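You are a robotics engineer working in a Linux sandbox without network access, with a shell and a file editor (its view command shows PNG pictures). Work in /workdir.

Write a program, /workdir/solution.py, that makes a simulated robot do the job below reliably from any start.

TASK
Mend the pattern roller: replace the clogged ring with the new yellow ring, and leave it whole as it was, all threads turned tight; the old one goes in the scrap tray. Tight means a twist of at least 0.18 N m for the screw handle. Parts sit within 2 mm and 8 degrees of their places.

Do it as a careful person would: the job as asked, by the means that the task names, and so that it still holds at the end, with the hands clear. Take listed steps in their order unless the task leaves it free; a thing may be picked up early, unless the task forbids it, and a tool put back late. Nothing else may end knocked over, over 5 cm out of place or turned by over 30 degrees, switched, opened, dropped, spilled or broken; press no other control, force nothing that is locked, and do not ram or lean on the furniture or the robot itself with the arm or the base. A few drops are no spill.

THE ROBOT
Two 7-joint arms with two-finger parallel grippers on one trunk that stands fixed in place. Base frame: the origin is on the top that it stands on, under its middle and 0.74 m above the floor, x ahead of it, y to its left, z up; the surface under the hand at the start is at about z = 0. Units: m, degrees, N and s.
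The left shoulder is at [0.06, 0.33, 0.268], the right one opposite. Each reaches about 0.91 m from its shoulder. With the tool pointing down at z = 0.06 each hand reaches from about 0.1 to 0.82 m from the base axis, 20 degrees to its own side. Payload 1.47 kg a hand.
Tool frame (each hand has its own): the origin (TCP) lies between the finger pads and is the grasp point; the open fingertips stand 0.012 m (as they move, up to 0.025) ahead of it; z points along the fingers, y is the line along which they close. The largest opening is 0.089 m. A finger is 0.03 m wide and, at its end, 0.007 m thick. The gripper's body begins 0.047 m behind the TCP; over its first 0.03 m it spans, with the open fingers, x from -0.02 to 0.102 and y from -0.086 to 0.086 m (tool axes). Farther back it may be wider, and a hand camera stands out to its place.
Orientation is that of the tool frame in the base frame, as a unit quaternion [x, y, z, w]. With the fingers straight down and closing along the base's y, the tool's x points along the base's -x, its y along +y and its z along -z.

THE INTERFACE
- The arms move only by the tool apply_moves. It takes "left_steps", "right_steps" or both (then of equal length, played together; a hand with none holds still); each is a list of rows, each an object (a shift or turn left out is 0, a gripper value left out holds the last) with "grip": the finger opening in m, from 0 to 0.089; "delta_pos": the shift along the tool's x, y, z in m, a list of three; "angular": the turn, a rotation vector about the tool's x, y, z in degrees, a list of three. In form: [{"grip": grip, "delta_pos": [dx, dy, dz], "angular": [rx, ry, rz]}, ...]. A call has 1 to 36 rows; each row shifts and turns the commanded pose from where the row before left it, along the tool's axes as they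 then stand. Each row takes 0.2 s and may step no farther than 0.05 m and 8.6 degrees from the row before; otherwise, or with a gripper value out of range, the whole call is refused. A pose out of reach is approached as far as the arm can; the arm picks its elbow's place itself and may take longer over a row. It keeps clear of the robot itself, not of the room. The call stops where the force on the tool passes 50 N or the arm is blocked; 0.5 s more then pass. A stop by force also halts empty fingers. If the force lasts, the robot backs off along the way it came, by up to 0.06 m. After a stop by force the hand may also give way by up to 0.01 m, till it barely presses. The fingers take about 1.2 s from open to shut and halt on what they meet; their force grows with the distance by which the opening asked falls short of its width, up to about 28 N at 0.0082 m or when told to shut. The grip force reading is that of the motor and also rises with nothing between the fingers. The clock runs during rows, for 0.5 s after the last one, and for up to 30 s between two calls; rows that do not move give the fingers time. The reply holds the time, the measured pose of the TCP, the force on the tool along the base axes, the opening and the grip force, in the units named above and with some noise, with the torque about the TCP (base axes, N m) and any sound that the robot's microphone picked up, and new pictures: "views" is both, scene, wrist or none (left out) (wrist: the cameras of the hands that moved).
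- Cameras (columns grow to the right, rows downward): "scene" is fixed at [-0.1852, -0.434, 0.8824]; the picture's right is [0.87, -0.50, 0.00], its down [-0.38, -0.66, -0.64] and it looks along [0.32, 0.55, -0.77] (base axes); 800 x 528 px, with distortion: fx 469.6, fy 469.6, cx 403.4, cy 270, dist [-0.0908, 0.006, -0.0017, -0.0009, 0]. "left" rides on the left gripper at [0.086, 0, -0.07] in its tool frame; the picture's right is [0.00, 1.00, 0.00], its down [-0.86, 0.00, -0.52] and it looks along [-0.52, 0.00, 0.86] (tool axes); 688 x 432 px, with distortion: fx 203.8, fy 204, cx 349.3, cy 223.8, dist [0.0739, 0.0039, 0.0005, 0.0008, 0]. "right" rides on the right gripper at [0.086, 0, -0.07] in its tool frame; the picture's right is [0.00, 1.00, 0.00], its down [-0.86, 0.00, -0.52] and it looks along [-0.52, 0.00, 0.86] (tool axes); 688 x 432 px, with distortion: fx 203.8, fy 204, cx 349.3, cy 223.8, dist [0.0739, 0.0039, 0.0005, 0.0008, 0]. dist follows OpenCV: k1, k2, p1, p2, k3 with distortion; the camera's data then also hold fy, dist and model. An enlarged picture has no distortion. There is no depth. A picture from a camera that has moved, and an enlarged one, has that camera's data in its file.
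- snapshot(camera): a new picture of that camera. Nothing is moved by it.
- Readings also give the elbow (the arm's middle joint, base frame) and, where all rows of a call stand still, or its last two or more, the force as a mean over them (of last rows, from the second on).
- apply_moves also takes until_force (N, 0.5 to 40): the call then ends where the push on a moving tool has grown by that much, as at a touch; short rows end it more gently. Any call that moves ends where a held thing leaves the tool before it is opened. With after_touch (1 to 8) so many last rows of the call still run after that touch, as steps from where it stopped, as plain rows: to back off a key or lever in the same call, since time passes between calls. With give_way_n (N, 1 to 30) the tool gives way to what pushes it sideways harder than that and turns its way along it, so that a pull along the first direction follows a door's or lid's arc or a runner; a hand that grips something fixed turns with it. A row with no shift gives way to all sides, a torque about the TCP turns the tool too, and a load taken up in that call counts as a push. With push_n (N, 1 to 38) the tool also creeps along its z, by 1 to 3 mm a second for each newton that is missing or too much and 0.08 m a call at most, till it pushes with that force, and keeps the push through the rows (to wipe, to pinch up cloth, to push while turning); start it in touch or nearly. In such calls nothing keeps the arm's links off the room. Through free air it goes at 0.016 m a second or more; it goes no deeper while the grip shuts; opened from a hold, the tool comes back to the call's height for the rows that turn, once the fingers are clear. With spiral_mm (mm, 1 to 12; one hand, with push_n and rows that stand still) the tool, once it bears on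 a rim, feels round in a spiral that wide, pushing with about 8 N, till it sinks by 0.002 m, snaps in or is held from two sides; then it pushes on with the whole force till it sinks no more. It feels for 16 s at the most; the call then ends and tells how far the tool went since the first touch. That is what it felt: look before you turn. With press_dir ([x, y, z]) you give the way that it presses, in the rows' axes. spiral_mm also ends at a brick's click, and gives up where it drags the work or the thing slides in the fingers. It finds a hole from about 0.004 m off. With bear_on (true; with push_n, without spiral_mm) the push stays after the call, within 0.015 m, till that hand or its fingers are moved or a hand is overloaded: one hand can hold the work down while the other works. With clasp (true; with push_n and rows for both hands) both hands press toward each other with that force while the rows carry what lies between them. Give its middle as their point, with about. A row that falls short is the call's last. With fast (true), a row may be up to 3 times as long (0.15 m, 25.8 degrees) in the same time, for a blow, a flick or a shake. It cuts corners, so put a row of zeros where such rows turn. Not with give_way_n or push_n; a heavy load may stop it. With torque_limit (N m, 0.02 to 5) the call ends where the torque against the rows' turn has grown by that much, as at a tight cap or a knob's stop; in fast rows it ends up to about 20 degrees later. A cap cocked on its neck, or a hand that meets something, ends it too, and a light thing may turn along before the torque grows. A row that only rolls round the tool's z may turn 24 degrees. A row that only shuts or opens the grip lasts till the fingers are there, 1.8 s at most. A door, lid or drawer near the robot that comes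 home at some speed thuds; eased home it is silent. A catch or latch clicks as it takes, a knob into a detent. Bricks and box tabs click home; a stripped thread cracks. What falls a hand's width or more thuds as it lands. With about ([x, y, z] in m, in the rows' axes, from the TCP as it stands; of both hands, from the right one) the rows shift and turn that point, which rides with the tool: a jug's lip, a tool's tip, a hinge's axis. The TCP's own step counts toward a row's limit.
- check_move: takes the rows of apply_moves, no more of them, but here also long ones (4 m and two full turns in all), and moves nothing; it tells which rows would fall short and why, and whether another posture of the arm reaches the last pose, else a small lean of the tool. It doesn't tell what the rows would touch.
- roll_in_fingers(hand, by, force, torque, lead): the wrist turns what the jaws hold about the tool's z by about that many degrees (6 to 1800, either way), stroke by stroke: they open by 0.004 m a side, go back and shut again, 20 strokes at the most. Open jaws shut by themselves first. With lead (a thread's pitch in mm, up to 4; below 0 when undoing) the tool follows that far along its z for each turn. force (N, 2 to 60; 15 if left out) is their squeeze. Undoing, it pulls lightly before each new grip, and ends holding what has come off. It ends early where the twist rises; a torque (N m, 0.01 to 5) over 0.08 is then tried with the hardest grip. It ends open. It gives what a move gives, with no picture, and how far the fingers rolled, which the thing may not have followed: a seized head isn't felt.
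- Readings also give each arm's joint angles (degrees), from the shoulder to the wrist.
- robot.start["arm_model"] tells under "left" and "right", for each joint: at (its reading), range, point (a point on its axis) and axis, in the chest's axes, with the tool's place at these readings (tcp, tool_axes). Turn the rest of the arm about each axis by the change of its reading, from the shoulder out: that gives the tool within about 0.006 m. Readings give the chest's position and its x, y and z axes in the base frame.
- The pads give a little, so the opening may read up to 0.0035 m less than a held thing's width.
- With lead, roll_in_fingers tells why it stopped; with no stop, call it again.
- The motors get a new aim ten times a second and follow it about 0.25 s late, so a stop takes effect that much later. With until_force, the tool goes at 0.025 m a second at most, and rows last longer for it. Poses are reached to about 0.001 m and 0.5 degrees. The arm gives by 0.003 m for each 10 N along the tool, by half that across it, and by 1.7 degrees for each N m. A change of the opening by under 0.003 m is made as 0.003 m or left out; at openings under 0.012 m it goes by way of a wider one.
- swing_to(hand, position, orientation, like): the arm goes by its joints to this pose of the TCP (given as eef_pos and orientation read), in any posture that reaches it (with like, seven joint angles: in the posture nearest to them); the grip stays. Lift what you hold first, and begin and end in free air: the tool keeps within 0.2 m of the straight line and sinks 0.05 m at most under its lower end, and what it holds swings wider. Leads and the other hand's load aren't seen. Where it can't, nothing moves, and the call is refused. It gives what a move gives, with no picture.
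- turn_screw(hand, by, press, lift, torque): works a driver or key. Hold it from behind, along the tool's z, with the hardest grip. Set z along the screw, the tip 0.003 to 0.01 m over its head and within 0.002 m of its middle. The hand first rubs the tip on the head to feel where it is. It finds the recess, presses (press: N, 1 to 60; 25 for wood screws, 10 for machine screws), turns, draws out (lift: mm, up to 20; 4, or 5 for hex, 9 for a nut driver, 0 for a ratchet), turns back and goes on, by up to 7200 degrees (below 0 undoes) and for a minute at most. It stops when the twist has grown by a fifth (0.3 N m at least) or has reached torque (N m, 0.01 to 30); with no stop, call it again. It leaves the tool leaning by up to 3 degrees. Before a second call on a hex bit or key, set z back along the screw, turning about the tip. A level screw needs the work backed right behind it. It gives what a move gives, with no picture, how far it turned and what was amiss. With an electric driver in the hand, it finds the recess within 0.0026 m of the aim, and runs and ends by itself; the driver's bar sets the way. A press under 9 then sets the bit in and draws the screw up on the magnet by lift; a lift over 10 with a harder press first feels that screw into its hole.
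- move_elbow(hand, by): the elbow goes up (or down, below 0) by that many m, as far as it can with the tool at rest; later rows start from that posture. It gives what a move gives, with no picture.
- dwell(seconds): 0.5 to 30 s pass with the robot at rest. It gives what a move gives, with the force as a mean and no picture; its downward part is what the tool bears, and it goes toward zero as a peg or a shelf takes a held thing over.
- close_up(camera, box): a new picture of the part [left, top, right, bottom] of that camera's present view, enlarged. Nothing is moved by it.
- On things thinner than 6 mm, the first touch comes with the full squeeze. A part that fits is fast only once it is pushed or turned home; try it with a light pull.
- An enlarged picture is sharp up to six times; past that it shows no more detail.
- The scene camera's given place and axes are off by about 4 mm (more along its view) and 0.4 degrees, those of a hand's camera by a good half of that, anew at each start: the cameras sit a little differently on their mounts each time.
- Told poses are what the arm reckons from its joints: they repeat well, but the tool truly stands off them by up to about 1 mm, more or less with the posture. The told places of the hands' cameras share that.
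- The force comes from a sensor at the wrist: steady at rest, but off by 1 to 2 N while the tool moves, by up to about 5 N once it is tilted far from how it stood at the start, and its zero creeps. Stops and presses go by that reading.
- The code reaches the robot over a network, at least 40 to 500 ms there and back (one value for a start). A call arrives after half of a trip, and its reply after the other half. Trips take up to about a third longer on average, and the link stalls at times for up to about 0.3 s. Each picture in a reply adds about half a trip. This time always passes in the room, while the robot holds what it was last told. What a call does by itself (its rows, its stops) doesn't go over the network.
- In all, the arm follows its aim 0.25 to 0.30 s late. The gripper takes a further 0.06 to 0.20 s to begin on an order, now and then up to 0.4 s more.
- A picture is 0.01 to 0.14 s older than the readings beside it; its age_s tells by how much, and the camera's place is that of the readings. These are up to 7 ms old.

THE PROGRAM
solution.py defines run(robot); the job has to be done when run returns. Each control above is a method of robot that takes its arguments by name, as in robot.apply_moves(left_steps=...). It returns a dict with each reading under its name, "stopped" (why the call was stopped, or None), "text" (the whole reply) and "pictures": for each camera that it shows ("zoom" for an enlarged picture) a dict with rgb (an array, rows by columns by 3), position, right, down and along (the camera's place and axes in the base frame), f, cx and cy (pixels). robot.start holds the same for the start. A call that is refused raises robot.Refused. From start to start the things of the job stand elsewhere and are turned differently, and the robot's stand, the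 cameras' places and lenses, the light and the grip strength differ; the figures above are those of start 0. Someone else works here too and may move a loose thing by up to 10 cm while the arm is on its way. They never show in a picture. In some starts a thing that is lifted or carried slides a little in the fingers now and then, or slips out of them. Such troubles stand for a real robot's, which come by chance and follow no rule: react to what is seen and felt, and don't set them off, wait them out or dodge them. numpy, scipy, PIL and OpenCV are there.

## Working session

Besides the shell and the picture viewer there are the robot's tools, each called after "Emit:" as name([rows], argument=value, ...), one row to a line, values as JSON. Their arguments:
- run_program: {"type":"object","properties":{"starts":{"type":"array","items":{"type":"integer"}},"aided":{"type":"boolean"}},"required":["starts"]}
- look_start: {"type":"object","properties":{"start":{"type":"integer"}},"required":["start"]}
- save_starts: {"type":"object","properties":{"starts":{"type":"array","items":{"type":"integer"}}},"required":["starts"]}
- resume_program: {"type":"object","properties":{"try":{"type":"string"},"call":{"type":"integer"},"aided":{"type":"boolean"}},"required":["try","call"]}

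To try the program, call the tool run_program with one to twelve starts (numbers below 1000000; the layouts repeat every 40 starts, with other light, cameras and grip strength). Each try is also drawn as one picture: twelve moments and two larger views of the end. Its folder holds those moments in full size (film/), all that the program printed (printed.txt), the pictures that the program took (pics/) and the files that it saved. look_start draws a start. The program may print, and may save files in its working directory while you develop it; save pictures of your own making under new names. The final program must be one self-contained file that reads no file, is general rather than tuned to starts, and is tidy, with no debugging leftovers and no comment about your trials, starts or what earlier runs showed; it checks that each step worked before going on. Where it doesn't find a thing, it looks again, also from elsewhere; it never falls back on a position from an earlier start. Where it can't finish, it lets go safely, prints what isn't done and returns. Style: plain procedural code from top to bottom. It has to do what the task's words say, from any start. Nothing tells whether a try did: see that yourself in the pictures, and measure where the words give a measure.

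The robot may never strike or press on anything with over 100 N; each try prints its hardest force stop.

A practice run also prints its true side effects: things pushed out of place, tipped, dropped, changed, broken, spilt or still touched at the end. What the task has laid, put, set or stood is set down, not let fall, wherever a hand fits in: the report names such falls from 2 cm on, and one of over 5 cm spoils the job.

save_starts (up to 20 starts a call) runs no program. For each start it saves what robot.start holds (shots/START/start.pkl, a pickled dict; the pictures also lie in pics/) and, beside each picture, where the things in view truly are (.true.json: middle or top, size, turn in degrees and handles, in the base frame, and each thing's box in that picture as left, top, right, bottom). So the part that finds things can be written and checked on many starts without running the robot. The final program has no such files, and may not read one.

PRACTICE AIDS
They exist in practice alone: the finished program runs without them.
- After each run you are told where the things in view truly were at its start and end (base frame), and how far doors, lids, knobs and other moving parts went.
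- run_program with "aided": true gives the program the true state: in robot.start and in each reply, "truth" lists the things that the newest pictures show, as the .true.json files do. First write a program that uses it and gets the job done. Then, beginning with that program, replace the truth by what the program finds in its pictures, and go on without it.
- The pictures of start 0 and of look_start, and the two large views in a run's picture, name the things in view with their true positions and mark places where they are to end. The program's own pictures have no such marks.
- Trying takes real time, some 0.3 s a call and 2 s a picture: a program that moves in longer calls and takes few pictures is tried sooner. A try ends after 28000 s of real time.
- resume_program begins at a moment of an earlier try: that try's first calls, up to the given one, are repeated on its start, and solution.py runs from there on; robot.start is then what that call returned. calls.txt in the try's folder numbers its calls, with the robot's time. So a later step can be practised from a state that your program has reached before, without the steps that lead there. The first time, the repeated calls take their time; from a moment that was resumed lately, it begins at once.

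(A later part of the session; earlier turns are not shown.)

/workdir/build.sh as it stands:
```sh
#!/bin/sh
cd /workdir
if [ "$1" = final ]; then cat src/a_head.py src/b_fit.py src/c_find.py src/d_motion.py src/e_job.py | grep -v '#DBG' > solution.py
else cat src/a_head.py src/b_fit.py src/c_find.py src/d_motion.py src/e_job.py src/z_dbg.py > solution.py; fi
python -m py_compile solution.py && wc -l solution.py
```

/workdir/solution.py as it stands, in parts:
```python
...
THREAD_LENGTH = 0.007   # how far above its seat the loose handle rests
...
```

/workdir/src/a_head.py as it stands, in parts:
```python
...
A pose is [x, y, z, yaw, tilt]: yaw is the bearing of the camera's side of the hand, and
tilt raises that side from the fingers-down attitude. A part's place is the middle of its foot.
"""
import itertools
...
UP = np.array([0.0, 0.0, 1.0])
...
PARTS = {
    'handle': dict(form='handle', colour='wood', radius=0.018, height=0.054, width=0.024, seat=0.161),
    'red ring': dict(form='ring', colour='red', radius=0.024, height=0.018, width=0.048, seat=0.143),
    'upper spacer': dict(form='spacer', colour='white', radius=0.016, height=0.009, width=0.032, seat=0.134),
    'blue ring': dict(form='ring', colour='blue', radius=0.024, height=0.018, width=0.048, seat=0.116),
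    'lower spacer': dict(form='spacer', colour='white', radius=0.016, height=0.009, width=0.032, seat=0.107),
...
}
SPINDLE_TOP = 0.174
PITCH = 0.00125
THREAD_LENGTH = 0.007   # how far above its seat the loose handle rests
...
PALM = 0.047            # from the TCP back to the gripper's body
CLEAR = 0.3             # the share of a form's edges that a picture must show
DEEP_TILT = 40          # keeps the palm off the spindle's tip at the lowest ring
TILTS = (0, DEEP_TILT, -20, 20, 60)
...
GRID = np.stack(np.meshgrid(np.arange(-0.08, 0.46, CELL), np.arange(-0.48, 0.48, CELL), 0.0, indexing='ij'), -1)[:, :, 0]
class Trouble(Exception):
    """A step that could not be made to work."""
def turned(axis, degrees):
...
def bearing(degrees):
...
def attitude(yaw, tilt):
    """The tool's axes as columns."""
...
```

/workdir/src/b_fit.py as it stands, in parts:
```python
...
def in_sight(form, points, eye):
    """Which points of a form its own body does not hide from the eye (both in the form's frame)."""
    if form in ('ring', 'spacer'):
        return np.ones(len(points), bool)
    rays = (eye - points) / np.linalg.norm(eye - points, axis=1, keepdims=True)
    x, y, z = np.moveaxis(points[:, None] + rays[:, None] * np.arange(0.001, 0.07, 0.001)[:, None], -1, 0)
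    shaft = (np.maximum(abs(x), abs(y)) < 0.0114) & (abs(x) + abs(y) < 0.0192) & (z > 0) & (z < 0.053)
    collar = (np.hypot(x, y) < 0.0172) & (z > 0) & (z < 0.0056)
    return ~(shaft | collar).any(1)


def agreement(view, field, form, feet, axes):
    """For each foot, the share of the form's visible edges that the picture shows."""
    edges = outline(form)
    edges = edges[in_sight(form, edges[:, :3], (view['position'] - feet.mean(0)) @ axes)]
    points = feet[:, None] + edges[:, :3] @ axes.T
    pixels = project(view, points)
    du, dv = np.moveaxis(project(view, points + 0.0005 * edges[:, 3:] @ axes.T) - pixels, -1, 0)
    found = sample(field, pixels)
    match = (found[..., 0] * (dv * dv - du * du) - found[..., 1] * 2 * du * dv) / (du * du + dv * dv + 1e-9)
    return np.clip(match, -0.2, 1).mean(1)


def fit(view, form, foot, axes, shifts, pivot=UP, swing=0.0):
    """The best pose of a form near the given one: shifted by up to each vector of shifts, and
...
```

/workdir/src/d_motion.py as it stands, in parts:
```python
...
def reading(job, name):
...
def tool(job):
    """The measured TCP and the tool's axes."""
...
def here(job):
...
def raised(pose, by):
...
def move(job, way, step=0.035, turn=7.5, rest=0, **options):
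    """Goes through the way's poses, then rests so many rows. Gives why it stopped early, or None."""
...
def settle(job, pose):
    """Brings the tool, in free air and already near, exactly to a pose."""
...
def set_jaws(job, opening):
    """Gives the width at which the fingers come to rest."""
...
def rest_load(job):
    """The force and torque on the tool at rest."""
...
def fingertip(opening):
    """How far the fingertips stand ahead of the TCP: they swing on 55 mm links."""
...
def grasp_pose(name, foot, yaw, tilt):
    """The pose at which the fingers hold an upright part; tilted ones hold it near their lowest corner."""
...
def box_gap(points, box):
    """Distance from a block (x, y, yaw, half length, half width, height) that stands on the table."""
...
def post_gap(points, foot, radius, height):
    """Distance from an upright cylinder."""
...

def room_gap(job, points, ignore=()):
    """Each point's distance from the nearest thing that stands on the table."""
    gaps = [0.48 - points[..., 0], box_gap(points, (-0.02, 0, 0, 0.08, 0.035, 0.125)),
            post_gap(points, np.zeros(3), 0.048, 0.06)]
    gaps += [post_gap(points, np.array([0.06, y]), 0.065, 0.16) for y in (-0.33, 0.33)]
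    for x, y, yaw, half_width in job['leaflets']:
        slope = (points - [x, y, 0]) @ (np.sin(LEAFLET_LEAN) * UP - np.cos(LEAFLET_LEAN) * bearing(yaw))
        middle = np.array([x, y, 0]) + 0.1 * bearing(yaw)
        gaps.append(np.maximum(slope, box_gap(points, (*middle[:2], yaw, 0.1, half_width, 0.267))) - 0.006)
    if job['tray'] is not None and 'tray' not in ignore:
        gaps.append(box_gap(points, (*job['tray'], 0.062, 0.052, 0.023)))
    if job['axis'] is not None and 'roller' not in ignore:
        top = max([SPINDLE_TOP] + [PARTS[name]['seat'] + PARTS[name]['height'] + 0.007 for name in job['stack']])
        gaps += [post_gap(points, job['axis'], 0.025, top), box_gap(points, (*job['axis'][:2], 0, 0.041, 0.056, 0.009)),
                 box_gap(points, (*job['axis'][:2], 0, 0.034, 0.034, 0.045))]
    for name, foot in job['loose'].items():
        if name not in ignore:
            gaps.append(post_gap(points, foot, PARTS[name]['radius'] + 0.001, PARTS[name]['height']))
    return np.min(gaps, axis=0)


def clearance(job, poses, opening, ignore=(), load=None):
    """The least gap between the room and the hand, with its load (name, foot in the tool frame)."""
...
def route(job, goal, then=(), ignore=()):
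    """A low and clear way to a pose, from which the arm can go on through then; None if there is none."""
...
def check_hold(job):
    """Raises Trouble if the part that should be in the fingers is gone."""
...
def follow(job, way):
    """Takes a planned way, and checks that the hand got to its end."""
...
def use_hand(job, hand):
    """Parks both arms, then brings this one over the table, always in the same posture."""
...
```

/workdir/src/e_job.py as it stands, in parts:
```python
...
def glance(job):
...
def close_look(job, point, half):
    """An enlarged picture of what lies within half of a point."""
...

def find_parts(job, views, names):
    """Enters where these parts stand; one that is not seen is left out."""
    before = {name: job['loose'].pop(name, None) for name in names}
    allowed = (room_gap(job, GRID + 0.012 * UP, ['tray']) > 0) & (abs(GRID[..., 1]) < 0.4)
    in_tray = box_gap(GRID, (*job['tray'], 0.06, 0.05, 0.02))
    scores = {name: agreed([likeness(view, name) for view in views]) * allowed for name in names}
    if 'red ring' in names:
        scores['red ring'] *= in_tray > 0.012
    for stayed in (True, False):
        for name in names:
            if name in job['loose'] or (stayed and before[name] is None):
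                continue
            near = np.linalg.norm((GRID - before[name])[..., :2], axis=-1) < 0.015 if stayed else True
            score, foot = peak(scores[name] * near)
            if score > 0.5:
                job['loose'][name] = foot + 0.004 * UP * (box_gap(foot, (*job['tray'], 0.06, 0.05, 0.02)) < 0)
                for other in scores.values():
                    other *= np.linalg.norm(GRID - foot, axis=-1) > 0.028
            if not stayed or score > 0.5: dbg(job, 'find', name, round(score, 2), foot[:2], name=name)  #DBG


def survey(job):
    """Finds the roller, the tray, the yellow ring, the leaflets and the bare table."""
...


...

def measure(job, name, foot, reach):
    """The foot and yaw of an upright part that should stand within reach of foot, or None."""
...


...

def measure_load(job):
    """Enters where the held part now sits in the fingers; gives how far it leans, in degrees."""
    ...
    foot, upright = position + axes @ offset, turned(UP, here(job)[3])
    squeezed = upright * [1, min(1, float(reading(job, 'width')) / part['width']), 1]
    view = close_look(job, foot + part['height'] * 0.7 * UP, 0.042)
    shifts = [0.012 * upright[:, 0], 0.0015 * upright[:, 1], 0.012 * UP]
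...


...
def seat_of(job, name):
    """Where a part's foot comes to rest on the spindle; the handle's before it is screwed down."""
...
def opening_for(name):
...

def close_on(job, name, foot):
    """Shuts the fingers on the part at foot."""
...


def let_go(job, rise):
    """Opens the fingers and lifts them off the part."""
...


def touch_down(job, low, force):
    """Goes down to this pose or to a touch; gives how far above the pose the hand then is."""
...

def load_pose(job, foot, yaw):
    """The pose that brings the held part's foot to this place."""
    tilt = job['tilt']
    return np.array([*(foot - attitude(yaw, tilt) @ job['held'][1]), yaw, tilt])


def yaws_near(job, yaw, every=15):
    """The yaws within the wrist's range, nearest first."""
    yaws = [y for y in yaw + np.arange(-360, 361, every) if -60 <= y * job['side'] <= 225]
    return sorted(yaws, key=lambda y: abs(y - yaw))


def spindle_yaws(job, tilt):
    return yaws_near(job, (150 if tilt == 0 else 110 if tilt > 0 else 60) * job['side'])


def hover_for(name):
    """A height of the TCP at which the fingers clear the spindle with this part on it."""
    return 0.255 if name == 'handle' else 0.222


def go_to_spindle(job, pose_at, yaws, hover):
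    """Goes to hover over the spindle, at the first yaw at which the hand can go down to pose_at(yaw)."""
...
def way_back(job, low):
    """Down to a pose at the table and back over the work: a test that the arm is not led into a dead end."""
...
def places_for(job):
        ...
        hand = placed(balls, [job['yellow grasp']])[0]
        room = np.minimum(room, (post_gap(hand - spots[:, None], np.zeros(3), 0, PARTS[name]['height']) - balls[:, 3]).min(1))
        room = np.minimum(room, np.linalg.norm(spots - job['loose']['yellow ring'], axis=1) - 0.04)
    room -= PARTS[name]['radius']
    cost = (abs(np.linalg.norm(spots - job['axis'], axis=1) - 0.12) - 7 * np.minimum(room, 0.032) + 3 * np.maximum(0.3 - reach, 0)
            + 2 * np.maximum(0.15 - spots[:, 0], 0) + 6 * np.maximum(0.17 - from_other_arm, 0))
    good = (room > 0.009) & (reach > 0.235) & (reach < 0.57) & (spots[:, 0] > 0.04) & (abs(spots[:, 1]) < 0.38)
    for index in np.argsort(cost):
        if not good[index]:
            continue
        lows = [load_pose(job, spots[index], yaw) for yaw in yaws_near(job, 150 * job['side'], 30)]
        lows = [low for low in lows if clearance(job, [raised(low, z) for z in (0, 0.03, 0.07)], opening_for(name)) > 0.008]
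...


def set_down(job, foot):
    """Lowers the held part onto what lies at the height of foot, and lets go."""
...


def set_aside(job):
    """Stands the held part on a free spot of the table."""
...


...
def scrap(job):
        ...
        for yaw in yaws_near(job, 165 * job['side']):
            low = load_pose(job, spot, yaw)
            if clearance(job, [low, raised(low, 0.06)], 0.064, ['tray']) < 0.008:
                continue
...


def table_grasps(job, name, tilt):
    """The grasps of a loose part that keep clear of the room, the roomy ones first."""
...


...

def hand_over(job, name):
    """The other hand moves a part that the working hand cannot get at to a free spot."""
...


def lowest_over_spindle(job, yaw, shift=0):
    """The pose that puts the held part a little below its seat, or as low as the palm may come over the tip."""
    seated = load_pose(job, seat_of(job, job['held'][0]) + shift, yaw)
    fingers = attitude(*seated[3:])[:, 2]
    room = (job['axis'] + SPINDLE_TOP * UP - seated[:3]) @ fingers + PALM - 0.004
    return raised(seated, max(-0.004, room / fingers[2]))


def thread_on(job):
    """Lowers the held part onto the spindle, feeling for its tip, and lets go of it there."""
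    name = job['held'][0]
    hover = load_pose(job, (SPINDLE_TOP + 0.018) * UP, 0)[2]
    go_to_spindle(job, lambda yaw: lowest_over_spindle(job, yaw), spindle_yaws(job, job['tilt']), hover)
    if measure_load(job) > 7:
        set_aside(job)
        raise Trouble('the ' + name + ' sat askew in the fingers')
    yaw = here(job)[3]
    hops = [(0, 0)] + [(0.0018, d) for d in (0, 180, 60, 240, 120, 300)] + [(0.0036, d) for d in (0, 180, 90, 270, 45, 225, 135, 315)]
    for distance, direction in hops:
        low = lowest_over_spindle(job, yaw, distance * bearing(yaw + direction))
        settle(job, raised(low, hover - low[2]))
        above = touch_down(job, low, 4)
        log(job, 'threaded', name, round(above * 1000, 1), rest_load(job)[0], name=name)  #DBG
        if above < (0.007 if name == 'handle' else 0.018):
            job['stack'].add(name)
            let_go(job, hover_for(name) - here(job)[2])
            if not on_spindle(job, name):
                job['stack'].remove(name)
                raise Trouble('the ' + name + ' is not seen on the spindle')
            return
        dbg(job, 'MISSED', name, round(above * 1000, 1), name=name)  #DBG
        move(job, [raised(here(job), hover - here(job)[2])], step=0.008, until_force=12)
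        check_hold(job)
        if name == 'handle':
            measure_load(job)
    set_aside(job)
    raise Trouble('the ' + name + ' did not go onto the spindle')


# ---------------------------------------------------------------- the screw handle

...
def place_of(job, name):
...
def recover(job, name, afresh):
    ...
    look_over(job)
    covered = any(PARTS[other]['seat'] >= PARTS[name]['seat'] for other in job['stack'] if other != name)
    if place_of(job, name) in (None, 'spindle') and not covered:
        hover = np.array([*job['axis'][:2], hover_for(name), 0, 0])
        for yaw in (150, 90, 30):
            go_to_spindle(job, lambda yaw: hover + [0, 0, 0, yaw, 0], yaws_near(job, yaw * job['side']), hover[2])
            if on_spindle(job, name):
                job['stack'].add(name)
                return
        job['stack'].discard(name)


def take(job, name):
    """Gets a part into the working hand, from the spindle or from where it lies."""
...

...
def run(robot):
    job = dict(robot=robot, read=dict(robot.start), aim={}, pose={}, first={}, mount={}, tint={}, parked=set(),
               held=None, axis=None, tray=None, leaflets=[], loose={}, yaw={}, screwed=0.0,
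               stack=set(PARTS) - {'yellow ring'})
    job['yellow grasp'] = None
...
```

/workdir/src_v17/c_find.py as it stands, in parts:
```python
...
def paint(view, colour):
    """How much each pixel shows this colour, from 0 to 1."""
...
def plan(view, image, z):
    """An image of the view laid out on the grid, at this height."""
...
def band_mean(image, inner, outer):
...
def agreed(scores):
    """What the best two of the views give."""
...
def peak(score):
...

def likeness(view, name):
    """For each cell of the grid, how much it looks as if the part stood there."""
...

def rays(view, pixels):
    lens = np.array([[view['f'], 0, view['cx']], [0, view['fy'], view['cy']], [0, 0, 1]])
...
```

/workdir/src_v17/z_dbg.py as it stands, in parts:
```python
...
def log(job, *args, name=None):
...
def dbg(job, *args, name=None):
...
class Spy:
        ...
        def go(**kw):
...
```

```bash
cd /workdir && cp -r src src_v20 && python - <<'E'
def sub(path, old, new, count=1):
    s=open(path).read(); assert s.count(old)>=1, (path, old[:60]); open(path,'w').write(s.replace(old,new,count))
def between(path, a, b, new):
    s=open(path).read(); i=s.index(a); j=s.index(b,i); open(path,'w').write(s[:i]+new+s[j:])
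B='src/b_fit.py'; D='src/d_motion.py'; J='src/e_job.py'; A='src/a_head.py'; C='src/c_find.py'
sub(A,"SPINDLE_TOP = 0.174\n","""# The ways in which a loose part can rest, as its roll about its own axis and that axis's lean.
UPRIGHT = (0, 0)
FALLEN = {'handle': [(0, 97), (45, 95)], 'ring': [(0, 90)], 'spacer': [(0, 90)]}
SPINDLE_TOP = 0.174
""")
sub(A,"A part's place is the middle of its foot.\n","A part's place is the middle of its foot;\na loose part's is the point of the table under it, and a fallen part's yaw is the bearing of its top.\n")
sub(B,"return np.ones(len(points), bool)","return eye[2] > points[:, 2] + 0.1 * np.linalg.norm(eye)")
sub(B,"return np.clip(match, -0.2, 1).mean(1)","return np.clip(match, -0.2, 1).sum(1) / max(len(edges), 1)")
sub(B,"""    points = feet[:, None] + edges[:, :3] @ axes.T
""","""    if not len(edges):
        return np.zeros(len(feet))
    points = feet[:, None] + edges[:, :3] @ axes.T
""")
sub(B,"return np.clip(match, -0.2, 1).sum(1) / max(len(edges), 1)","return np.clip(match, -0.2, 1).mean(1)")
between(C,'def likeness(view, name):','def rays(','''def likeness(view, name, fallen):
    """For each cell of the grid, how much it looks as if the part stood there, or lay there on its side."""
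    part = PARTS[name]
    image = paint(view, part['colour'])
    if fallen:
        level = plan(view, image, part['radius'] + 0.004)
        return band_mean(level, 0, 0.008) - 2 * band_mean(level, 0.038, 0.05)
    if part['form'] == 'handle':
        levels = [plan(view, image, z) for z in (0.012, 0.032, 0.052)]
        return np.mean([band_mean(level, 0, 0.01) - band_mean(level, 0.02, 0.03) for level in levels], axis=0)
    top = plan(view, image, part['height'])
    face = band_mean(top, 0.008, part['radius'] - 0.003)
    return face - band_mean(top, part['radius'] + 0.004, part['radius'] + 0.014)


''')
sub(D,"""            gaps.append(post_gap(points, foot, PARTS[name]['radius'] + 0.001, PARTS[name]['height']))""",
"""            gaps.append(post_gap(points, foot, *bulk(job, name)))""")
sub(D,"def room_gap(job, points, ignore=()):",'''def bulk(job, name):
    """The radius and height of the room that a loose part takes up."""
    radius, height = PARTS[name]['radius'] + 0.001, PARTS[name]['height']
    return (radius, height) if job['posture'][name] == UPRIGHT else (np.hypot(radius, height / 2), 2 * radius)


def room_gap(job, points, ignore=()):''')

between(J,'def find_parts(job, views, names):','def survey(job):','''def find_parts(job, views, names):
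    """Enters where these parts are: where they were, else anywhere, else fallen over. One not seen is left out."""
    before = {name: job['loose'].pop(name, None) for name in names}
    allowed = (room_gap(job, GRID + 0.012 * UP, ['tray']) > 0) & (abs(GRID[..., 1]) < 0.4)
    from_tray = box_gap(GRID, (*job['tray'], 0.06, 0.05, 0.02))
    for stayed, fallen in ((True, False), (False, False), (False, True)):
        for name in names:
            if name in job['loose'] or (stayed and before[name] is None):
                continue
            near = np.linalg.norm((GRID - before[name])[..., :2], axis=-1) < 0.015 if stayed else True
            where = allowed & near & (from_tray > 0.012 if name == 'red ring' else True)
            score, ground = peak(agreed([likeness(view, name, fallen) for view in views]) * where)
            if score > 0.5:
                job['loose'][name] = ground + 0.004 * UP * (box_gap(ground, (*job['tray'], 0.06, 0.05, 0.02)) < 0)
                allowed &= np.linalg.norm(GRID - ground, axis=-1) > 0.028
            if not stayed or score > 0.5: dbg(job, 'find', name, fallen, round(score, 2), ground[:2], name=name)  #DBG


''')
between(J,'def measure(job, name, foot, reach):','def measure_load(job):','''def frame_of(name, ground, yaw, posture):
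    """The foot and axes of a part that rests on this point."""
    part, (roll, lean) = PARTS[name], posture
    foot = ground + np.sin(np.radians(lean)) * (part['radius'] * UP - part['height'] / 2 * bearing(yaw))
    return foot, turned(bearing(yaw + 90), lean) @ turned(UP, yaw + roll)


def measure(job, name, ground, reach, postures=(UPRIGHT,)):
    """The place, yaw and posture of a part that should rest within reach of ground, or None."""
    part = PARTS[name]
    view = close_look(job, ground + part['height'] * 0.6 * UP, part['height'] / 2 + 0.022 + reach)
    fits = []
    for roll, lean in postures:
        swing_by = 180 if lean else 45 * (name == 'handle')
        score, foot, axes = fit(view, part['form'], *frame_of(name, ground, 0, (roll, lean)), np.eye(3)[:2] * reach, UP, swing_by)
        x, y, _ = axes[:, 2] if lean else axes[:, 0]
        yaw = np.degrees(np.arctan2(y, x))
        fits.append((score, foot - frame_of(name, np.zeros(3), yaw, (roll, lean))[0], yaw, (roll, lean)))
    best = max(fits, key=lambda one: one[0])
    log(job, 'measure', name, np.array([one[0] for one in fits]), best[1] * 1000, round(best[2]), name=name)  #DBG
    return best[1:] if best[0] >= CLEAR else None


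def examine(job, name):
    """Looks from above whether a loose part stands or has fallen over, and how it lies."""
    ground = job['loose'][name]
    for aside in (0, -0.07, 0.07):
        way = route(job, np.array([0.165, np.clip(ground[1], -0.1, 0.1) + aside, 0.3, 180 * job['side'], 0]))
        if way is not None:
            follow(job, way)
            found = measure(job, name, ground, 0.02, [UPRIGHT] + FALLEN[PARTS[name]['form']])
            if found is not None:
                job['loose'][name], job['yaw'][name], job['posture'][name] = found
                if found[2] != UPRIGHT: dbg(job, 'FALLEN', name, found[0], found[1], found[2], name=name)  #DBG
                return


def on_spindle(job, name):
    """Whether the part is seen at its place on the spindle, from just above it."""
    found = measure(job, name, seat_of(job, name), 0.003)
    if found is not None and name == 'handle':
        job['yaw'][name] = found[1]
    elif found is not None:
        job['axis'][:2] += (found[0] - job['axis'])[:2] / 4
    return found is not None


def look_at_spindle(job, name):
    """Whether the part is seen at its place on the spindle from any of three sides."""
    hover = np.array([*job['axis'][:2], hover_for(name), 0, 0])
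    for yaw in (150, 90, 30):
        go_to_spindle(job, lambda yaw: hover + [0, 0, 0, yaw, 0], yaws_near(job, yaw * job['side']), hover[2])
        if on_spindle(job, name):
            return True
    return False


''')
sub(J,"""    squeezed = upright * [1, min(1, float(reading(job, 'width')) / part['width']), 1]
""","""    squeezed = upright * [1, min(1, float(reading(job, 'width')) / part['width']), 1] @ turned(UP, job['posture'][name][0])
""")
between(J,'def close_on(job, name, foot):','def let_go(job, rise):','''def close_on(job, name, foot, lean=0):
    """Shuts the fingers on the part at foot, which more tilt by lean would set upright."""
    width = set_jaws(job, 0.0)
    if not -0.0065 < width - PARTS[name]['width'] < (0.006 if lean else 0.0025):
        set_jaws(job, max(opening_for(name), min(width + 0.008, 0.088)))
        raise Trouble('the fingers did not close on the ' + name)
    position, axes = tool(job)
    job['held'] = name, axes.T @ (foot - position)
    job['tilt'], job['lean'] = min(TILTS, key=lambda tilt: abs(tilt - here(job)[4])), lean
    job['posture'][name] = (45 * (name == 'handle' and width > 0.0255), abs(lean)) if lean else UPRIGHT


''')
between(J,'def load_pose(job, foot, yaw):','def yaws_near(','''def load_pose(job, foot, yaw):
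    """The pose that brings the held part's foot to this place, with the part upright."""
    tilt = job['tilt'] + job['lean']
    return np.array([*(foot - attitude(yaw, tilt) @ job['held'][1]), yaw, tilt])


def resting_pose(job, ground, yaw):
    """The pose that brings the held part to rest on this point, the way it stood or lay before."""
    name, offset = job['held']
    foot, _ = frame_of(name, ground, yaw + 180 * (job['lean'] < 0), job['posture'][name])
    return np.array([*(foot - attitude(yaw, job['tilt']) @ offset), yaw, job['tilt']])


''')
between(J,"def spindle_yaws(job, tilt):","def hover_for(",'''def spindle_yaws(job, tilt):
    """The yaws for work at the spindle; those that keep the wrist on the arm's own side come first."""
    return yaws_near(job, (150 if tilt == 0 else 110 if tilt > 0 else -45) * job['side'])


''')
sub(J,"PARTS[name]['height']) - balls[:, 3]).min(1))","bulk(job, name)[1]) - balls[:, 3]).min(1))")
sub(J,"    room -= PARTS[name]['radius']\n","    room -= bulk(job, name)[0]\n")
sub(J,"good = (room > 0.009)","good = (room > 0.008)")
sub(J,"lows = [load_pose(job, spots[index], yaw) for yaw in yaws_near(job, 150 * job['side'], 30)]","lows = [resting_pose(job, spots[index], yaw) for yaw in yaws]")
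sub(J,"    for index in np.argsort(cost):","    yaws = yaws_near(job, (-30 if job['lean'] > 0 else 150) * job['side'], 30)\n    for index in np.argsort(cost):")
between(J,"def set_down(job, foot):","def set_aside(job):",'''def set_down(job, ground):
    """Lowers the held part onto what lies at the height of ground, and lets go."""
    name = job['held'][0]
    if not job['lean']:
        measure_load(job)
    low = resting_pose(job, ground, here(job)[3])
    move(job, [raised(low, 0.03)], step=0.02)
    check_hold(job)
    above = touch_down(job, raised(low, -0.012), 3) - 0.012
    log(job, 'set down', name, round(above * 1000, 1), name=name)  #DBG
    if above > 0.008:
        raise Trouble('something is in the way of the ' + name)
    job['loose'][name], job['yaw'][name] = ground, here(job)[3] + 180 * (job['lean'] < 0)
    let_go(job, 0.06)


''')
sub(J,"            low = load_pose(job, spot, yaw)\n","            low = resting_pose(job, spot, yaw)\n")
between(J,"def table_grasps(job, name, tilt):","def hand_over(job, name):",'''def loose_grasp(job, name, yaw, tilt):
    """The pose at which the fingers hold a loose part, the part's foot, and its lean against the hand."""
    ground, posture = job['loose'][name], job['posture'][name]
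    heading = job['yaw'].get(name, yaw)
    foot, _ = frame_of(name, ground, heading, posture)
    lean = posture[1] * round(np.cos(np.radians(yaw - heading)))
    position = foot + turned(bearing(yaw + 90), lean) @ grasp_pose(name, np.zeros(3), yaw, tilt + lean)[:3]
    lowest = ground[2] + 0.0018 + (fingertip(PARTS[name]['width']) * np.cos(np.radians(tilt)) + 0.015 * abs(np.sin(np.radians(tilt))))
    return np.array([*position[:2], max(position[2], lowest), yaw, tilt]), foot, lean


def plan_grasp(job, name):
    """A roomy grasp of a loose part that this hand can reach, and the way to just above it; or None twice."""
    fallen = job['posture'][name] != UPRIGHT
    ignore = [name] + ['tray'] * bool(job['loose'][name][2])
    yaws = yaws_near(job, job['yaw'].get(name, 135 * job['side']), 180 if fallen else 90 if name == 'handle' else 15)
    for tilt in sorted(TILTS, key=lambda tilt: tilt != DEEP_TILT * (fallen or name == 'yellow ring')):
        grasps = []
        for yaw in yaws:
            low, _, lean = loose_grasp(job, name, yaw, tilt)
            gap = clearance(job, [raised(low, z) for z in (0, 0.025, 0.05, 0.1)], opening_for(name), ignore)
            if gap > 0.002 and abs(tilt + lean) < 100:
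                grasps.append((min(gap, 0.005 if name in job['yaw'] else 0.01), low))
        for _, low in sorted(grasps, key=lambda grasp: -grasp[0]):
            way = route(job, raised(low, 0.06), way_back(job, low))
            if way is not None:
                return low, way
    return None, None


def pick_up(job, name):
    """Takes a loose part from the table; gives False if this hand cannot get at it."""
    set_jaws(job, opening_for(name))
    posture = job['posture'][name]
    for _ in range(3):
        low, way = plan_grasp(job, name)
        if low is None:
            return False
        if low[4] != (DEEP_TILT if name == 'yellow ring' else 0): dbg(job, 'odd grasp', name, low)  #DBG
        follow(job, way)
        found = measure(job, name, job['loose'][name], 0.012, [posture])
        if found is None:
            raise Trouble('the ' + name + ' is no longer where it was')
        period = 180 if posture != UPRIGHT else 90
        twist = (found[1] - low[3] + period / 2) % period - period / 2 if name == 'handle' or posture != UPRIGHT else 0.0
        job['loose'][name], job['yaw'][name] = found[0], found[1] if posture != UPRIGHT else low[3] + twist
        if abs(twist) < 8:
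            break
    low, foot, lean = loose_grasp(job, name, low[3] + twist, low[4])
    settle(job, raised(low, 0.045))
    if touch_down(job, low, 5) > 0.002:
        raise Trouble('the fingers did not get round the ' + name)
    close_on(job, name, foot, lean)
    del job['loose'][name]
    move(job, [raised(low, 0.04)], step=0.015)
    check_hold(job)
    return True


''')
between(J,"def lowest_over_spindle(","# ---------------------------------------------------------------- the screw handle",'''def lowest_over_spindle(job, yaw, shift=0):
    """The pose that puts the held part a little below its seat, or as low as the palm may come over the tip."""
    seated = load_pose(job, seat_of(job, job['held'][0]) + shift, yaw)
    fingers = attitude(*seated[3:])[:, 2]
    room = (job['axis'] + SPINDLE_TOP * UP - seated[:3]) @ fingers + PALM - 0.004
    return raised(seated, max(-0.004, room / min(fingers[2], -0.1)))


def feel_onto_spindle(job):
    """Lowers the held part over the spindle; where it meets the tip, it is lifted and tried a little aside."""
    name = job['held'][0]
    hover = load_pose(job, (SPINDLE_TOP + 0.018) * UP, 0)[2]
    go_to_spindle(job, lambda yaw: lowest_over_spindle(job, yaw), spindle_yaws(job, job['tilt'] + job['lean']), hover)
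    if measure_load(job) > 7:
        raise Trouble('the ' + name + ' sits askew in the fingers')
    yaw = here(job)[3]
    hops = [(0, 0)] + [(0.0018, d) for d in (0, 180, 60, 240, 120, 300)] + [(0.0036, d) for d in (0, 180, 90, 270, 45, 225, 135, 315)]
    for distance, direction in hops:
        low = lowest_over_spindle(job, yaw, distance * bearing(yaw + direction))
        settle(job, raised(low, hover - low[2]))
        above = touch_down(job, low, 4)
        log(job, 'threaded', name, round(above * 1000, 1), rest_load(job)[0], name=name)  #DBG
        if above < (0.007 if name == 'handle' else 0.018):
            return
        dbg(job, 'MISSED', name, round(above * 1000, 1), name=name)  #DBG
        move(job, [raised(here(job), hover - here(job)[2])], step=0.008, until_force=12)
        check_hold(job)
        if name == 'handle':
            measure_load(job)
    raise Trouble('the ' + name + ' does not go onto the spindle')


def thread_on(job):
    """Puts the held part on the spindle and sees that it is there; if it will not go, it is put down for a new grasp."""
    name = job['held'][0]
    try:
        feel_onto_spindle(job)
    except Trouble:
        if job['held'] is not None:
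            set_aside(job)
        raise
    job['stack'].add(name)
    job['posture'][name] = UPRIGHT
    let_go(job, hover_for(name) - here(job)[2])
    if job['lean']:
        use_hand(job, job['hand'])
    if (job['lean'] or not on_spindle(job, name)) and not look_at_spindle(job, name):
        job['stack'].remove(name)
        raise Trouble('the ' + name + ' is not seen on the spindle')


''')
between(J,"    covered = any(PARTS[other]","def take(job, name):",'''    covered = any(PARTS[other]['seat'] >= PARTS[name]['seat'] for other in job['stack'] if other != name)
    if name in job['loose']:
        examine(job, name)
    elif place_of(job, name) != 'hand' and not covered:
        job['stack'].discard(name)
        if look_at_spindle(job, name):
            job['stack'].add(name)


''')
sub(J,"""loose={}, yaw={}, screwed=0.0,
               stack=set(PARTS) - {'yellow ring'})""","""loose={}, yaw={}, screwed=0.0,
               posture=dict.fromkeys(PARTS, UPRIGHT), stack=set(PARTS) - {'yellow ring'})""")
E
./build.sh; grep -n "def recover" -A 26 src/e_job.py
```

```text
1367 solution.py
618:def recover(job, name, afresh):
619-    """After a step went wrong: gets the hand clear, if asked in a fresh posture, and finds out where everything is."""
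620-    resync(job)
621-    if job['held'] is None:
622-        set_jaws(job, max(opening_for(name), min(float(reading(job, 'width')), 0.088)))
623-    move(job, [raised(here(job), 0.05)], step=0.01, until_force=12)
624-    if job['held'] is None and job['hand'] != job['worker']:
625-        use_hand(job, job['worker'])
626-    elif afresh:
627-        use_hand(job, job['hand'])
628-    look_over(job)
629-    covered = any(PARTS[other]['seat'] >= PARTS[name]['seat'] for other in job['stack'] if other != name)
630-    if name in job['loose']:
631-        examine(job, name)
632-    elif place_of(job, name) != 'hand' and not covered:
633-        job['stack'].discard(name)
634-        if look_at_spindle(job, name):
635-            job['stack'].add(name)
636-
637-
638-def take(job, name):
639-    """Gets a part into the working hand, from the spindle or from where it lies."""
640-    if name == 'handle' and name in job['stack']:
641-        unscrew(job)
642-    elif name in job['stack']:
643-        pull_off(job, name)
644-    elif name not in job['loose']:
```

```bash
cd /workdir && python - <<'E'
def sub(path, old, new, count=1):
    s=open(path).read(); assert s.count(old)>=1, (path, old[:60]); open(path,'w').write(s.replace(old,new,count))
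J='src/e_job.py'
sub(J,'''    if name in job['loose']:
        examine(job, name)
    elif place_of(job, name) != 'hand' and not covered:
        job['stack'].discard(name)
        if look_at_spindle(job, name):
            job['stack'].add(name)
''','''    if place_of(job, name) == 'hand' or (name in job['loose'] and examine(job, name)) or covered:
        return
    job['stack'].add(name)
    if look_at_spindle(job, name):
        job['loose'].pop(name, None)
    else:
        job['stack'].remove(name)
''')
sub(J,'''"""Looks from above whether a loose part stands or has fallen over, and how it lies."""''','''"""Looks from above whether a loose part stands or has fallen over, and how; gives False if it is not made out."""''')
sub(J,'''name=name)  #DBG
                return


def on_spindle''','''name=name)  #DBG
                return True
    return False


def on_spindle''')
sub(J,'''    found = measure(job, name, seat_of(job, name), 0.003)
''','''    slack = THREAD_LENGTH / 2 * (name == 'handle')
    found = measure(job, name, seat_of(job, name) - slack * UP, 0.003 + slack)
''')
E
cat > src/x_drop.py <<'E'

DROP_NAMES = NAMES
_follow, _dropped, _rng = follow, set(), None
def follow(job, way):
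    global _rng
    if job['held'] is not None and job['held'][0] in DROP_NAMES and job['axis'] is not None:
        if _rng is None: _rng = np.random.default_rng(int(abs(job['axis'][0]) * 1e7))
        name = job['held'][0]
        to_spindle = np.linalg.norm(way[-1][:2] - job['axis'][:2]) < 0.02
        if (name, to_spindle) not in _dropped and (to_spindle or name == 'clogged ring'):
            _dropped.add((name, to_spindle))
            pose = way[-1] if to_spindle else here(job)
            _follow(job, way) if to_spindle else None
            move(job, [pose + [*(_rng.uniform(0.004, 0.014) * bearing(_rng.uniform(0, 360)))[:2], 0.005, 0, 0]])
            set_jaws(job, 0.075); set_jaws(job, 0.0)
            move(job, [here(job)], rest=12)
            glance(job); dbg(job, 'DROP', name, name=name)
            check_hold(job)
    _follow(job, way)
E
cat > drop.sh <<'E'
#!/bin/sh
cd /workdir; ./build.sh >/dev/null; sed "s/= NAMES/= $1/" src/x_drop.py >> solution.py
E
chmod +x drop.sh; ./drop.sh "set(PARTS)"; tail -22 solution.py | head -5
```

```text
real_run = run
def run(robot):
    real_run(Spy(robot))

DROP_NAMES = set(PARTS)
```

Emit:
run_program(starts=[20,25,36,32], aided=true)

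```text
start 20: the program ran to its end; ended at 1141 s after 683 calls; force stops 0; side effects: none; picture: runs/025_start20/film.png
truly, at the start (base frame, m): green ring middle [0.18, 0.09, 0.071], turned -90.0 degrees; yellow ring middle [0.293, 0.048, 0.009], turned 39.0 degrees; blue ring middle [0.18, 0.09, 0.125], turned -90.0 degrees; red ring middle [0.18, 0.09, 0.152], turned -90.0 degrees; screw handle middle [0.18, 0.09, 0.188], turned -90.0 degrees; clogged ring middle [0.18, 0.09, 0.098], turned -90.0 degrees; scrap top [0.196, -0.134, 0.004], turned 54.0 degrees; pattern roller leaflet middle [0.464, 0.079, 0.133], turned -96.0 degrees; scrap tray middle [0.196, -0.134, 0.011], turned 54.0 degrees; roller spindle middle [0.18, 0.09, 0.091], turned -90.0 degrees
truly, at the end (base frame, m): green ring middle [0.181, 0.09, 0.071], turned -90.0 degrees; spacer middle [0.181, 0.09, 0.085], turned -90.0 degrees; yellow ring middle [0.081, 0.16, 0.023], turned -90.0 degrees; spacer middle [0.218, -0.015, 0.005], turned -88.0 degrees; blue ring middle [0.281, -0.048, 0.009], turned -88.0 degrees; spacer middle [0.15, -0.015, 0.005], turned -118.0 degrees; red ring middle [0.296, 0.144, 0.009], turned -88.0 degrees; screw handle middle [0.202, 0.208, 0.027], turned 60.0 degrees; clogged ring middle [0.178, -0.128, 0.013], turned -83.0 degrees; scrap top [0.197, -0.133, 0.004], turned 54.0 degrees; roller spindle middle [0.18, 0.09, 0.091], turned -90.0 degrees; jumbo hangtag middle [0.175, 0.87, 0.017], turned -90.0 degrees; round tile middle [0.12, 0.72, 0.006], turned -90.0 degrees; oblong tile middle [0.2, 0.72, 0.006], turned -55.0 degrees; square tile middle [0.12, 0.65, 0.006], turned -65.0 degrees; arched tile middle [0.2, 0.65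, 0.006], turned -110.0 degrees
] None | [0.332, 0.126, 0.019] y-91.0 t29
FALLEN clogged ring [0.345 0.123 0.   ] 168.75 (0, 90) | [0.332, 0.126, 0.019] y-91.0 t29
Looking again: the clogged ring is no longer where it was
   at 511.1 [  0.337   0.125   0.095 168.75    0.   ] None | [0.332, 0.126, 0.019] y-91.0 t29
FALLEN clogged ring [0.345 0.123 0.   ] 169.05 (0, 90) | [0.332, 0.126, 0.019] y-91.0 t29
Looking again: the clogged ring is no longer where it was
   at 568.8 [  0.334   0.124   0.095 159.45    0.   ] None | [0.332, 0.126, 0.019] y-91.0 t29
FALLEN clogged ring [0.346 0.123 0.   ] 168.45 (0, 90) | [0.332, 0.126, 0.019] y-91.0 t29
Looking again: the clogged ring is no longer where it was
   at 605.7 [  0.337   0.125   0.095 168.45    0.   ] None | [0.332, 0.126, 0.019] y-91.0 t29
FALLEN clogged ring [0.345 0.123 0.   ] 169.2 (0, 90) | [0.332, 0.126, 0.019] y-91.0 t29
DROP yellow ring | [0.245, 0.019, 0.023] y-169.0 t90
Looking again: the yellow ring slipped out of the fingers
   at 706.9 [  0.191   0.077   0.228 110.     40.   ] None | [0.245, 0.019, 0.023] y-169.0 t90
FALLEN yellow ring [0.242 0.019 0.   ] -81.9 (0, 90) | [0.245, 0.019, 0.023] y-169.0 t90
odd grasp yellow ring [ 0.244  0.003  0.034 98.1   20.   ]
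Looking again: the hand cannot get to the spindle
   at 779.7 [  0.082   0.161   0.093 -30.005  19.897] None | [0.081, 0.161, 0.023] y60.0 t90
FALLEN yellow ring [0.081 0.16  0.   ] -28.95 (0, 90) | [0.081, 0.161, 0.023] y60.0 t90
odd grasp yellow ring [  0.089   0.156   0.035 151.05    0.   ]
Looking again: the hand cannot get to the spindle
   at 854.5 [ 0.088  0.16   0.095  0.115 -0.229] None | [0.08, 0.16, 0.023] y-90.0 t90
odd grasp yellow ring [0.087 0.164 0.035 0.115 0.   ]
Looking again: the hand cannot get to the spindle
   at 960.7 [ 0.088  0.16   0.095 -0.229 -0.229] None | [0.08, 0.16, 0.023] y-90.0 t90
odd grasp yellow ring [ 0.087  0.156  0.035 -0.229  0.   ]
Looking again: the hand cannot get to the spindle
   at 1046.2 [ 0.089  0.16   0.094 -0.115  0.229] None | [0.081, 0.16, 0.023] y-90.0 t90
odd grasp yellow ring [ 0.087  0.15   0.035 -0.115  0.   ]
Looking again: the hand cannot get to the spindle
   at 1128.4 [0.089 0.16  0.095 0.459 0.116] None | [0.081, 0.16, 0.023] y-90.0 t90
Stopped: the yellow ring could not be brought to the spindle
Not done: yellow ring to the spindle
Not done: lower spacer to the spindle
Not done: blue ring to the spindle
Not done: upper spacer to the spindle
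Not done: red ring to the spindle
Not done: handle to the spindle

start 25: the program ran to its end; ended at 652 s after 405 calls; force stops 0; side effects: pr worn on the floor; pr worn was dropped, not set down; picture: runs/025_start25/film.png
truly, at the start (base frame, m): green ring middle [0.18, 0.04, 0.071], turned -90.0 degrees; yellow ring middle [0.274, -0.081, 0.009], turned 13.0 degrees; blue ring middle [0.18, 0.04, 0.125], turned -90.0 degrees; red ring middle [0.18, 0.04, 0.152], turned -90.0 degrees; screw handle middle [0.18, 0.04, 0.188], turned -90.0 degrees; clogged ring middle [0.18, 0.04, 0.098], turned -90.0 degrees; scrap top [0.222, -0.193, 0.004], turned 17.0 degrees; pattern roller leaflet middle [0.49, 0.086, 0.133], turned -87.0 degrees; scrap tray middle [0.222, -0.193, 0.011], turned 17.0 degrees; roller spindle middle [0.18, 0.04, 0.091], turned -90.0 degrees
truly, at the end (base frame, m): green ring middle [0.18, 0.04, 0.071], turned -88.0 degrees; spacer middle [0.18, 0.04, 0.085], turned -88.0 degrees; yellow ring middle [0.274, -0.081, 0.009], turned 13.0 degrees; spacer middle [0.168, -0.064, 0.005], turned -117.0 degrees; blue ring middle [0.329, -0.001, 0.009], turned -88.0 degrees; spacer middle [0.257, 0.135, 0.005], turned -87.0 degrees; red ring middle [0.296, 0.071, 0.009], turned -88.0 degrees; screw handle middle [0.192, 0.16, 0.027], turned 60.0 degrees; clogged ring middle [-1.945, -1.448, -0.717], turned -177.0 degrees; scrap top [0.222, -0.193, 0.004], turned 17.0 degrees; roller spindle middle [0.18, 0.04, 0.091], turned -89.0 degrees; scrap tray middle [0.222, -0.193, 0.011], turned 17.0 degrees; jumbo hangtag middle [0.175, 0.82, 0.017], turned -90.0 degrees; round tile middle [0.12, 0.67, 0.006],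 turned -90.0 degrees; oblong tile middle [0.2, 0.67, 0.006], turned -55.0 degrees; pattern roller leaflet middle [0.49, 0.086, 0.133], turned -87.0 degrees
yellow grasp [  0.266  -0.084   0.03  105.     40.   ]
DROP clogged ring | [-1.945, -1.448, -0.717] y-177.0 t90
Looking again: the clogged ring slipped out of the fingers
   at 389.3 [  0.172   0.039   0.229 110.     40.   ] None | [-1.945, -1.448, -0.717] y-177.0 t90
FALLEN clogged ring [ 0.165 -0.008  0.   ] -87.0 (0, 90) | [-1.945, -1.448, -0.717] y-177.0 t90
odd grasp clogged ring [  0.165  -0.024   0.034 -87.    -20.   ]
Looking again: the clogged ring is no longer where it was
   at 443.6 [  0.165  -0.024   0.094 -87.    -20.   ] None | [-1.945, -1.448, -0.717] y-177.0 t90
FALLEN clogged ring [ 0.181 -0.008  0.   ] -88.05 (0, 90) | [-1.945, -1.448, -0.717] y-177.0 t90
odd grasp clogged ring [  0.182  -0.024   0.034 -88.05  -20.   ]
Looking again: the clogged ring is no longer where it was
   at 513.9 [  0.182  -0.024   0.094 -88.05  -20.   ] None | [-1.945, -1.448, -0.717] y-177.0 t90
FALLEN clogged ring [ 0.16  -0.008  0.   ] -85.8 (0, 90) | [-1.945, -1.448, -0.717] y-177.0 t90
odd grasp clogged ring [ 0.161 -0.028  0.032 94.2   40.   ]
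Looking again: the clogged ring is no longer where it was
   at 567.0 [ 0.161 -0.028  0.092 94.2   40.   ] None | [-1.945, -1.448, -0.717] y-177.0 t90
FALLEN clogged ring [ 0.161 -0.011  0.   ] -88.5 (0, 90) | [-1.945, -1.448, -0.717] y-177.0 t90
odd grasp clogged ring [ 0.162 -0.031  0.032 91.5   40.   ]
Looking again: the clogged ring is no longer where it was
   at 603.5 [ 0.162 -0.031  0.092 91.5   40.   ] None | [-1.945, -1.448, -0.717] y-177.0 t90
FALLEN clogged ring [ 0.165 -0.008  0.   ] -87.3 (0, 90) | [-1.945, -1.448, -0.717] y-177.0 t90
odd grasp clogged ring [ 0.166 -0.029  0.032 92.7   40.   ]
Looking again: the clogged ring is no longer where it was
   at 639.6 [ 0.166 -0.029  0.092 92.7   40.   ] None | [-1.945, -1.448, -0.717] y-177.0 t90
Stopped: the clogged ring could not be brought to the tray
Not done: clogged ring to the tray
Not done: yellow ring to the spindle
Not done: lower spacer to the spindle
Not done: blue ring to the spindle
Not done: upper spacer to the spindle
Not done: red ring to the spindle
Not done: handle to the spindle

start 36: the program ran to its end; ended at 1059 s after 716 calls; force stops 0; side effects: none; picture: runs/025_start36/film.png
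truly, at the start (base frame, m): green ring middle [0.18, 0.14, 0.071], turned -90.0 degrees; yellow ring middle [0.282, -0.027, 0.009], turned -12.0 degrees; blue ring middle [0.18, 0.14, 0.125], turned -90.0 degrees; red ring middle [0.18, 0.14, 0.152], turned -90.0 degrees; screw handle middle [0.18, 0.14, 0.188], turned -90.0 degrees; clogged ring middle [0.18, 0.14, 0.098], turned -90.0 degrees; scrap top [0.13, -0.16, 0.004], turned -90.0 degrees; pattern roller leaflet middle [0.471, 0.061, 0.133], turned -80.0 degrees; roller spindle middle [0.18, 0.14, 0.091], turned -90.0 degrees
truly, at the end (base frame, m): green ring middle [0.18, 0.14, 0.071], turned -89.0 degrees; yellow ring middle [0.18, 0.14, 0.098], turned -34.0 degrees; spacer middle [0.18, 0.14, 0.111], turned 130.0 degrees; blue ring middle [0.34, 0.233, 0.024], turned -80.0 degrees; spacer middle [0.288, 0.185, 0.005], turned -88.0 degrees; red ring middle [0.151, 0.024, 0.009], turned -88.0 degrees; screw handle middle [0.289, 0.088, 0.027], turned 30.0 degrees; clogged ring middle [0.13, -0.159, 0.013], turned -164.0 degrees; scrap top [0.13, -0.16, 0.004], turned -90.0 degrees; pattern roller leaflet middle [0.471, 0.061, 0.133], turned -80.0 degrees; roller spindle middle [0.18, 0.14, 0.091], turned -89.0 degrees; back cover middle [0.18, -0.75, 0.045], turned -90.0 degrees; spacer strip middle [0.055, -0.625, 0.017], turned -90.0 degrees; yellow page middle [0.22, -0.615, 0.018], turned -90.0 degrees; spacer strip middle [0.055, -0.575, 0.017], turned -90.0 degrees
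yellow grasp [  0.28   -0.032   0.03  105.     40.   ]
DROP clogged ring | [0.144, 0.237, 0.009] y-134.0 t180
Looking again: the clogged ring slipped out of the fingers
   at 399.7 [  0.188   0.144   0.229 110.     40.   ] None | [0.144, 0.237, 0.009] y-134.0 t180
odd grasp clogged ring [  0.15    0.238   0.03  195.     40.   ]
DROP yellow ring | [0.352, 0.357, 0.009] y-84.0 t180
Looking again: the yellow ring slipped out of the fingers
   at 487.8 [  0.188   0.141   0.228 110.     40.   ] None | [0.352, 0.357, 0.009] y-84.0 t180
odd grasp yellow ring [ 0.352  0.354  0.03  60.    20.   ]
DROP lower spacer | [0.165, 0.253, 0.005] y-21.0 t0 [0.288, 0.185, 0.005] y-88.0 t0
Looking again: the lower spacer slipped out of the fingers
   at 589.3 [  0.173   0.149   0.224 150.      0.   ] None | [0.165, 0.253, 0.005] y-21.0 t0 [0.288, 0.185, 0.005] y-88.0 t0
DROP blue ring | [0.34, 0.233, 0.024] y-80.0 t124
Looking again: the blue ring slipped out of the fingers
   at 689.3 [  0.19    0.146   0.223 150.      0.   ] None | [0.34, 0.233, 0.024] y-80.0 t124
Looking again: neither hand can get at the blue ring
   at 757.1 [   0.3     0.1     0.38 -180.      0.  ] None | [0.34, 0.233, 0.024] y-80.0 t124
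Looking again: neither hand can get at the blue ring
   at 836.8 [   0.3     0.1     0.38 -180.      0.  ] None | [0.34, 0.233, 0.024] y-80.0 t124
Looking again: neither hand can get at the blue ring
   at 918.1 [   0.3     0.1     0.38 -180.      0.  ] None | [0.34, 0.233, 0.024] y-80.0 t124
FALLEN blue ring [0.347 0.236 0.   ] -176.25 (0, 90) | [0.34, 0.233, 0.024] y-80.0 t124
Looking again: neither hand can get at the blue ring
   at 975.3 [   0.3     0.1     0.38 -180.      0.  ] None | [0.34, 0.233, 0.024] y-80.0 t124
Looking again: neither hand can get at the blue ring
   at 1055.3 [   0.3     0.1     0.38 -180.      0.  ] None | [0.34, 0.233, 0.024] y-80.0 t124
Stopped: the blue ring could not be brought to the spindle
Not done: blue ring to the spindle
Not done: upper spacer to the spindle
Not done: red ring to the spindle
Not done: handle to the spindle

start 32: the program ran to its end; ended at 723 s after 408 calls; force stops 0; side effects: pr worn on the floor; pr worn was dropped, not set down; picture: runs/025_start32/film.png
truly, at the start (base frame, m): green ring middle [0.18, 0.09, 0.071], turned -90.0 degrees; spacer middle [0.18, 0.09, 0.084], turned -90.0 degrees; yellow ring middle [0.221, -0.052, 0.009], turned -76.0 degrees; spacer middle [0.18, 0.09, 0.111], turned -90.0 degrees; blue ring middle [0.18, 0.09, 0.125], turned -90.0 degrees; spacer middle [0.18, 0.09, 0.138], turned -90.0 degrees; red ring middle [0.18, 0.09, 0.152], turned -90.0 degrees; screw handle middle [0.18, 0.09, 0.188], turned -90.0 degrees; clogged ring middle [0.18, 0.09, 0.098], turned -90.0 degrees; scrap top [0.205, -0.169, 0.004], turned -180.0 degrees; pattern roller leaflet middle [0.429, 0.213, 0.133], turned -99.0 degrees; roller spindle middle [0.18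, 0.09, 0.091], turned -90.0 degrees; scrap tray middle [0.205, -0.169, 0.011], turned -180.0 degrees
truly, at the end (base frame, m): green ring middle [0.18, 0.09, 0.071], turned -90.0 degrees; spacer middle [0.179, 0.09, 0.085], turned -90.0 degrees; yellow ring middle [0.221, -0.052, 0.009], turned -76.0 degrees; spacer middle [0.143, 0.192, 0.005], turned -59.0 degrees; blue ring middle [0.079, 0.152, 0.009], turned -88.0 degrees; red ring middle [0.12, -0.023, 0.009], turned 152.0 degrees; screw handle middle [0.206, 0.21, 0.027], turned 60.0 degrees; clogged ring middle [0.401, 1.581, -0.717], turned 59.0 degrees; scrap top [0.205, -0.169, 0.004], turned -180.0 degrees; roller spindle middle [0.18, 0.09, 0.091], turned -90.0 degrees; back cover middle [0.18, -0.8, 0.045], turned -90.0 degrees; scrap tray middle [0.205, -0.169, 0.011], turned -180.0 degrees; pattern roller leaflet middle [0.429, 0.213, 0.133], turned -99.0 degrees; spacer strip middle [0.055, -0.675, 0.017], turned -90.0 degrees; yellow page middle [0.22, -0.665, 0.018], turned -90.0 degrees; spacer strip middle [0.055, -0.625, 0.017], turned -90.0 degrees
yellow grasp [  0.218  -0.056   0.03  135.     40.   ]
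DROP clogged ring | [0.401, 1.581, -0.717] y59.0 t90
Looking again: the clogged ring slipped out of the fingers
   at 408.5 [  0.175   0.083   0.229 110.     40.   ] None | [0.401, 1.581, -0.717] y59.0 t90
FALLEN clogged ring [0.16  0.041 0.   ] -86.85 (0, 90) | [0.401, 1.581, -0.717] y59.0 t90
odd grasp clogged ring [ 0.161  0.021  0.032 93.15  40.   ]
Looking again: the clogged ring is no longer where it was
   at 448.5 [ 0.161  0.021  0.092 93.15  40.   ] None | [0.401, 1.581, -0.717] y59.0 t90
FALLEN clogged ring [0.165 0.041 0.   ] -84.9 (0, 90) | [0.401, 1.581, -0.717] y59.0 t90
odd grasp clogged ring [ 0.166  0.021  0.032 95.1   40.   ]
Looking again: the clogged ring is no longer where it was
   at 487.9 [ 0.166  0.021  0.092 95.1   40.   ] None | [0.401, 1.581, -0.717] y59.0 t90
FALLEN clogged ring [0.174 0.041 0.   ] -88.5 (0, 90) | [0.401, 1.581, -0.717] y59.0 t90
odd grasp clogged ring [  0.175   0.025   0.034 -88.5   -20.   ]
Looking again: the clogged ring is no longer where it was
   at 561.1 [  0.175   0.025   0.094 -88.5   -20.   ] None | [0.401, 1.581, -0.717] y59.0 t90
FALLEN clogged ring [0.174 0.041 0.   ] -87.45 (0, 90) | [0.401, 1.581, -0.717] y59.0 t90
odd grasp clogged ring [  0.175   0.025   0.034 -87.45  -20.   ]
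Looking again: the clogged ring is no longer where it was
   at 636.7 [  0.175   0.025   0.094 -87.45  -20.   ] None | [0.401, 1.581, -0.717] y59.0 t90
FALLEN clogged ring [0.17  0.041 0.   ] -87.75 (0, 90) | [0.401, 1.581, -0.717] y59.0 t90
odd grasp clogged ring [  0.171   0.025   0.034 -87.75  -20.   ]
Looking again: the clogged ring is no longer where it was
   at 710.6 [  0.171   0.025   0.094 -87.75  -20.   ] None | [0.401, 1.581, -0.717] y59.0 t90
Stopped: the clogged ring could not be brought to the tray
Not done: clogged ring to the tray
Not done: yellow ring to the spindle
Not done: lower spacer to the spindle
Not done: blue ring to the spindle
Not done: upper spacer to the spindle
Not done: red ring to the spindle
Not done: handle to the spindle
```

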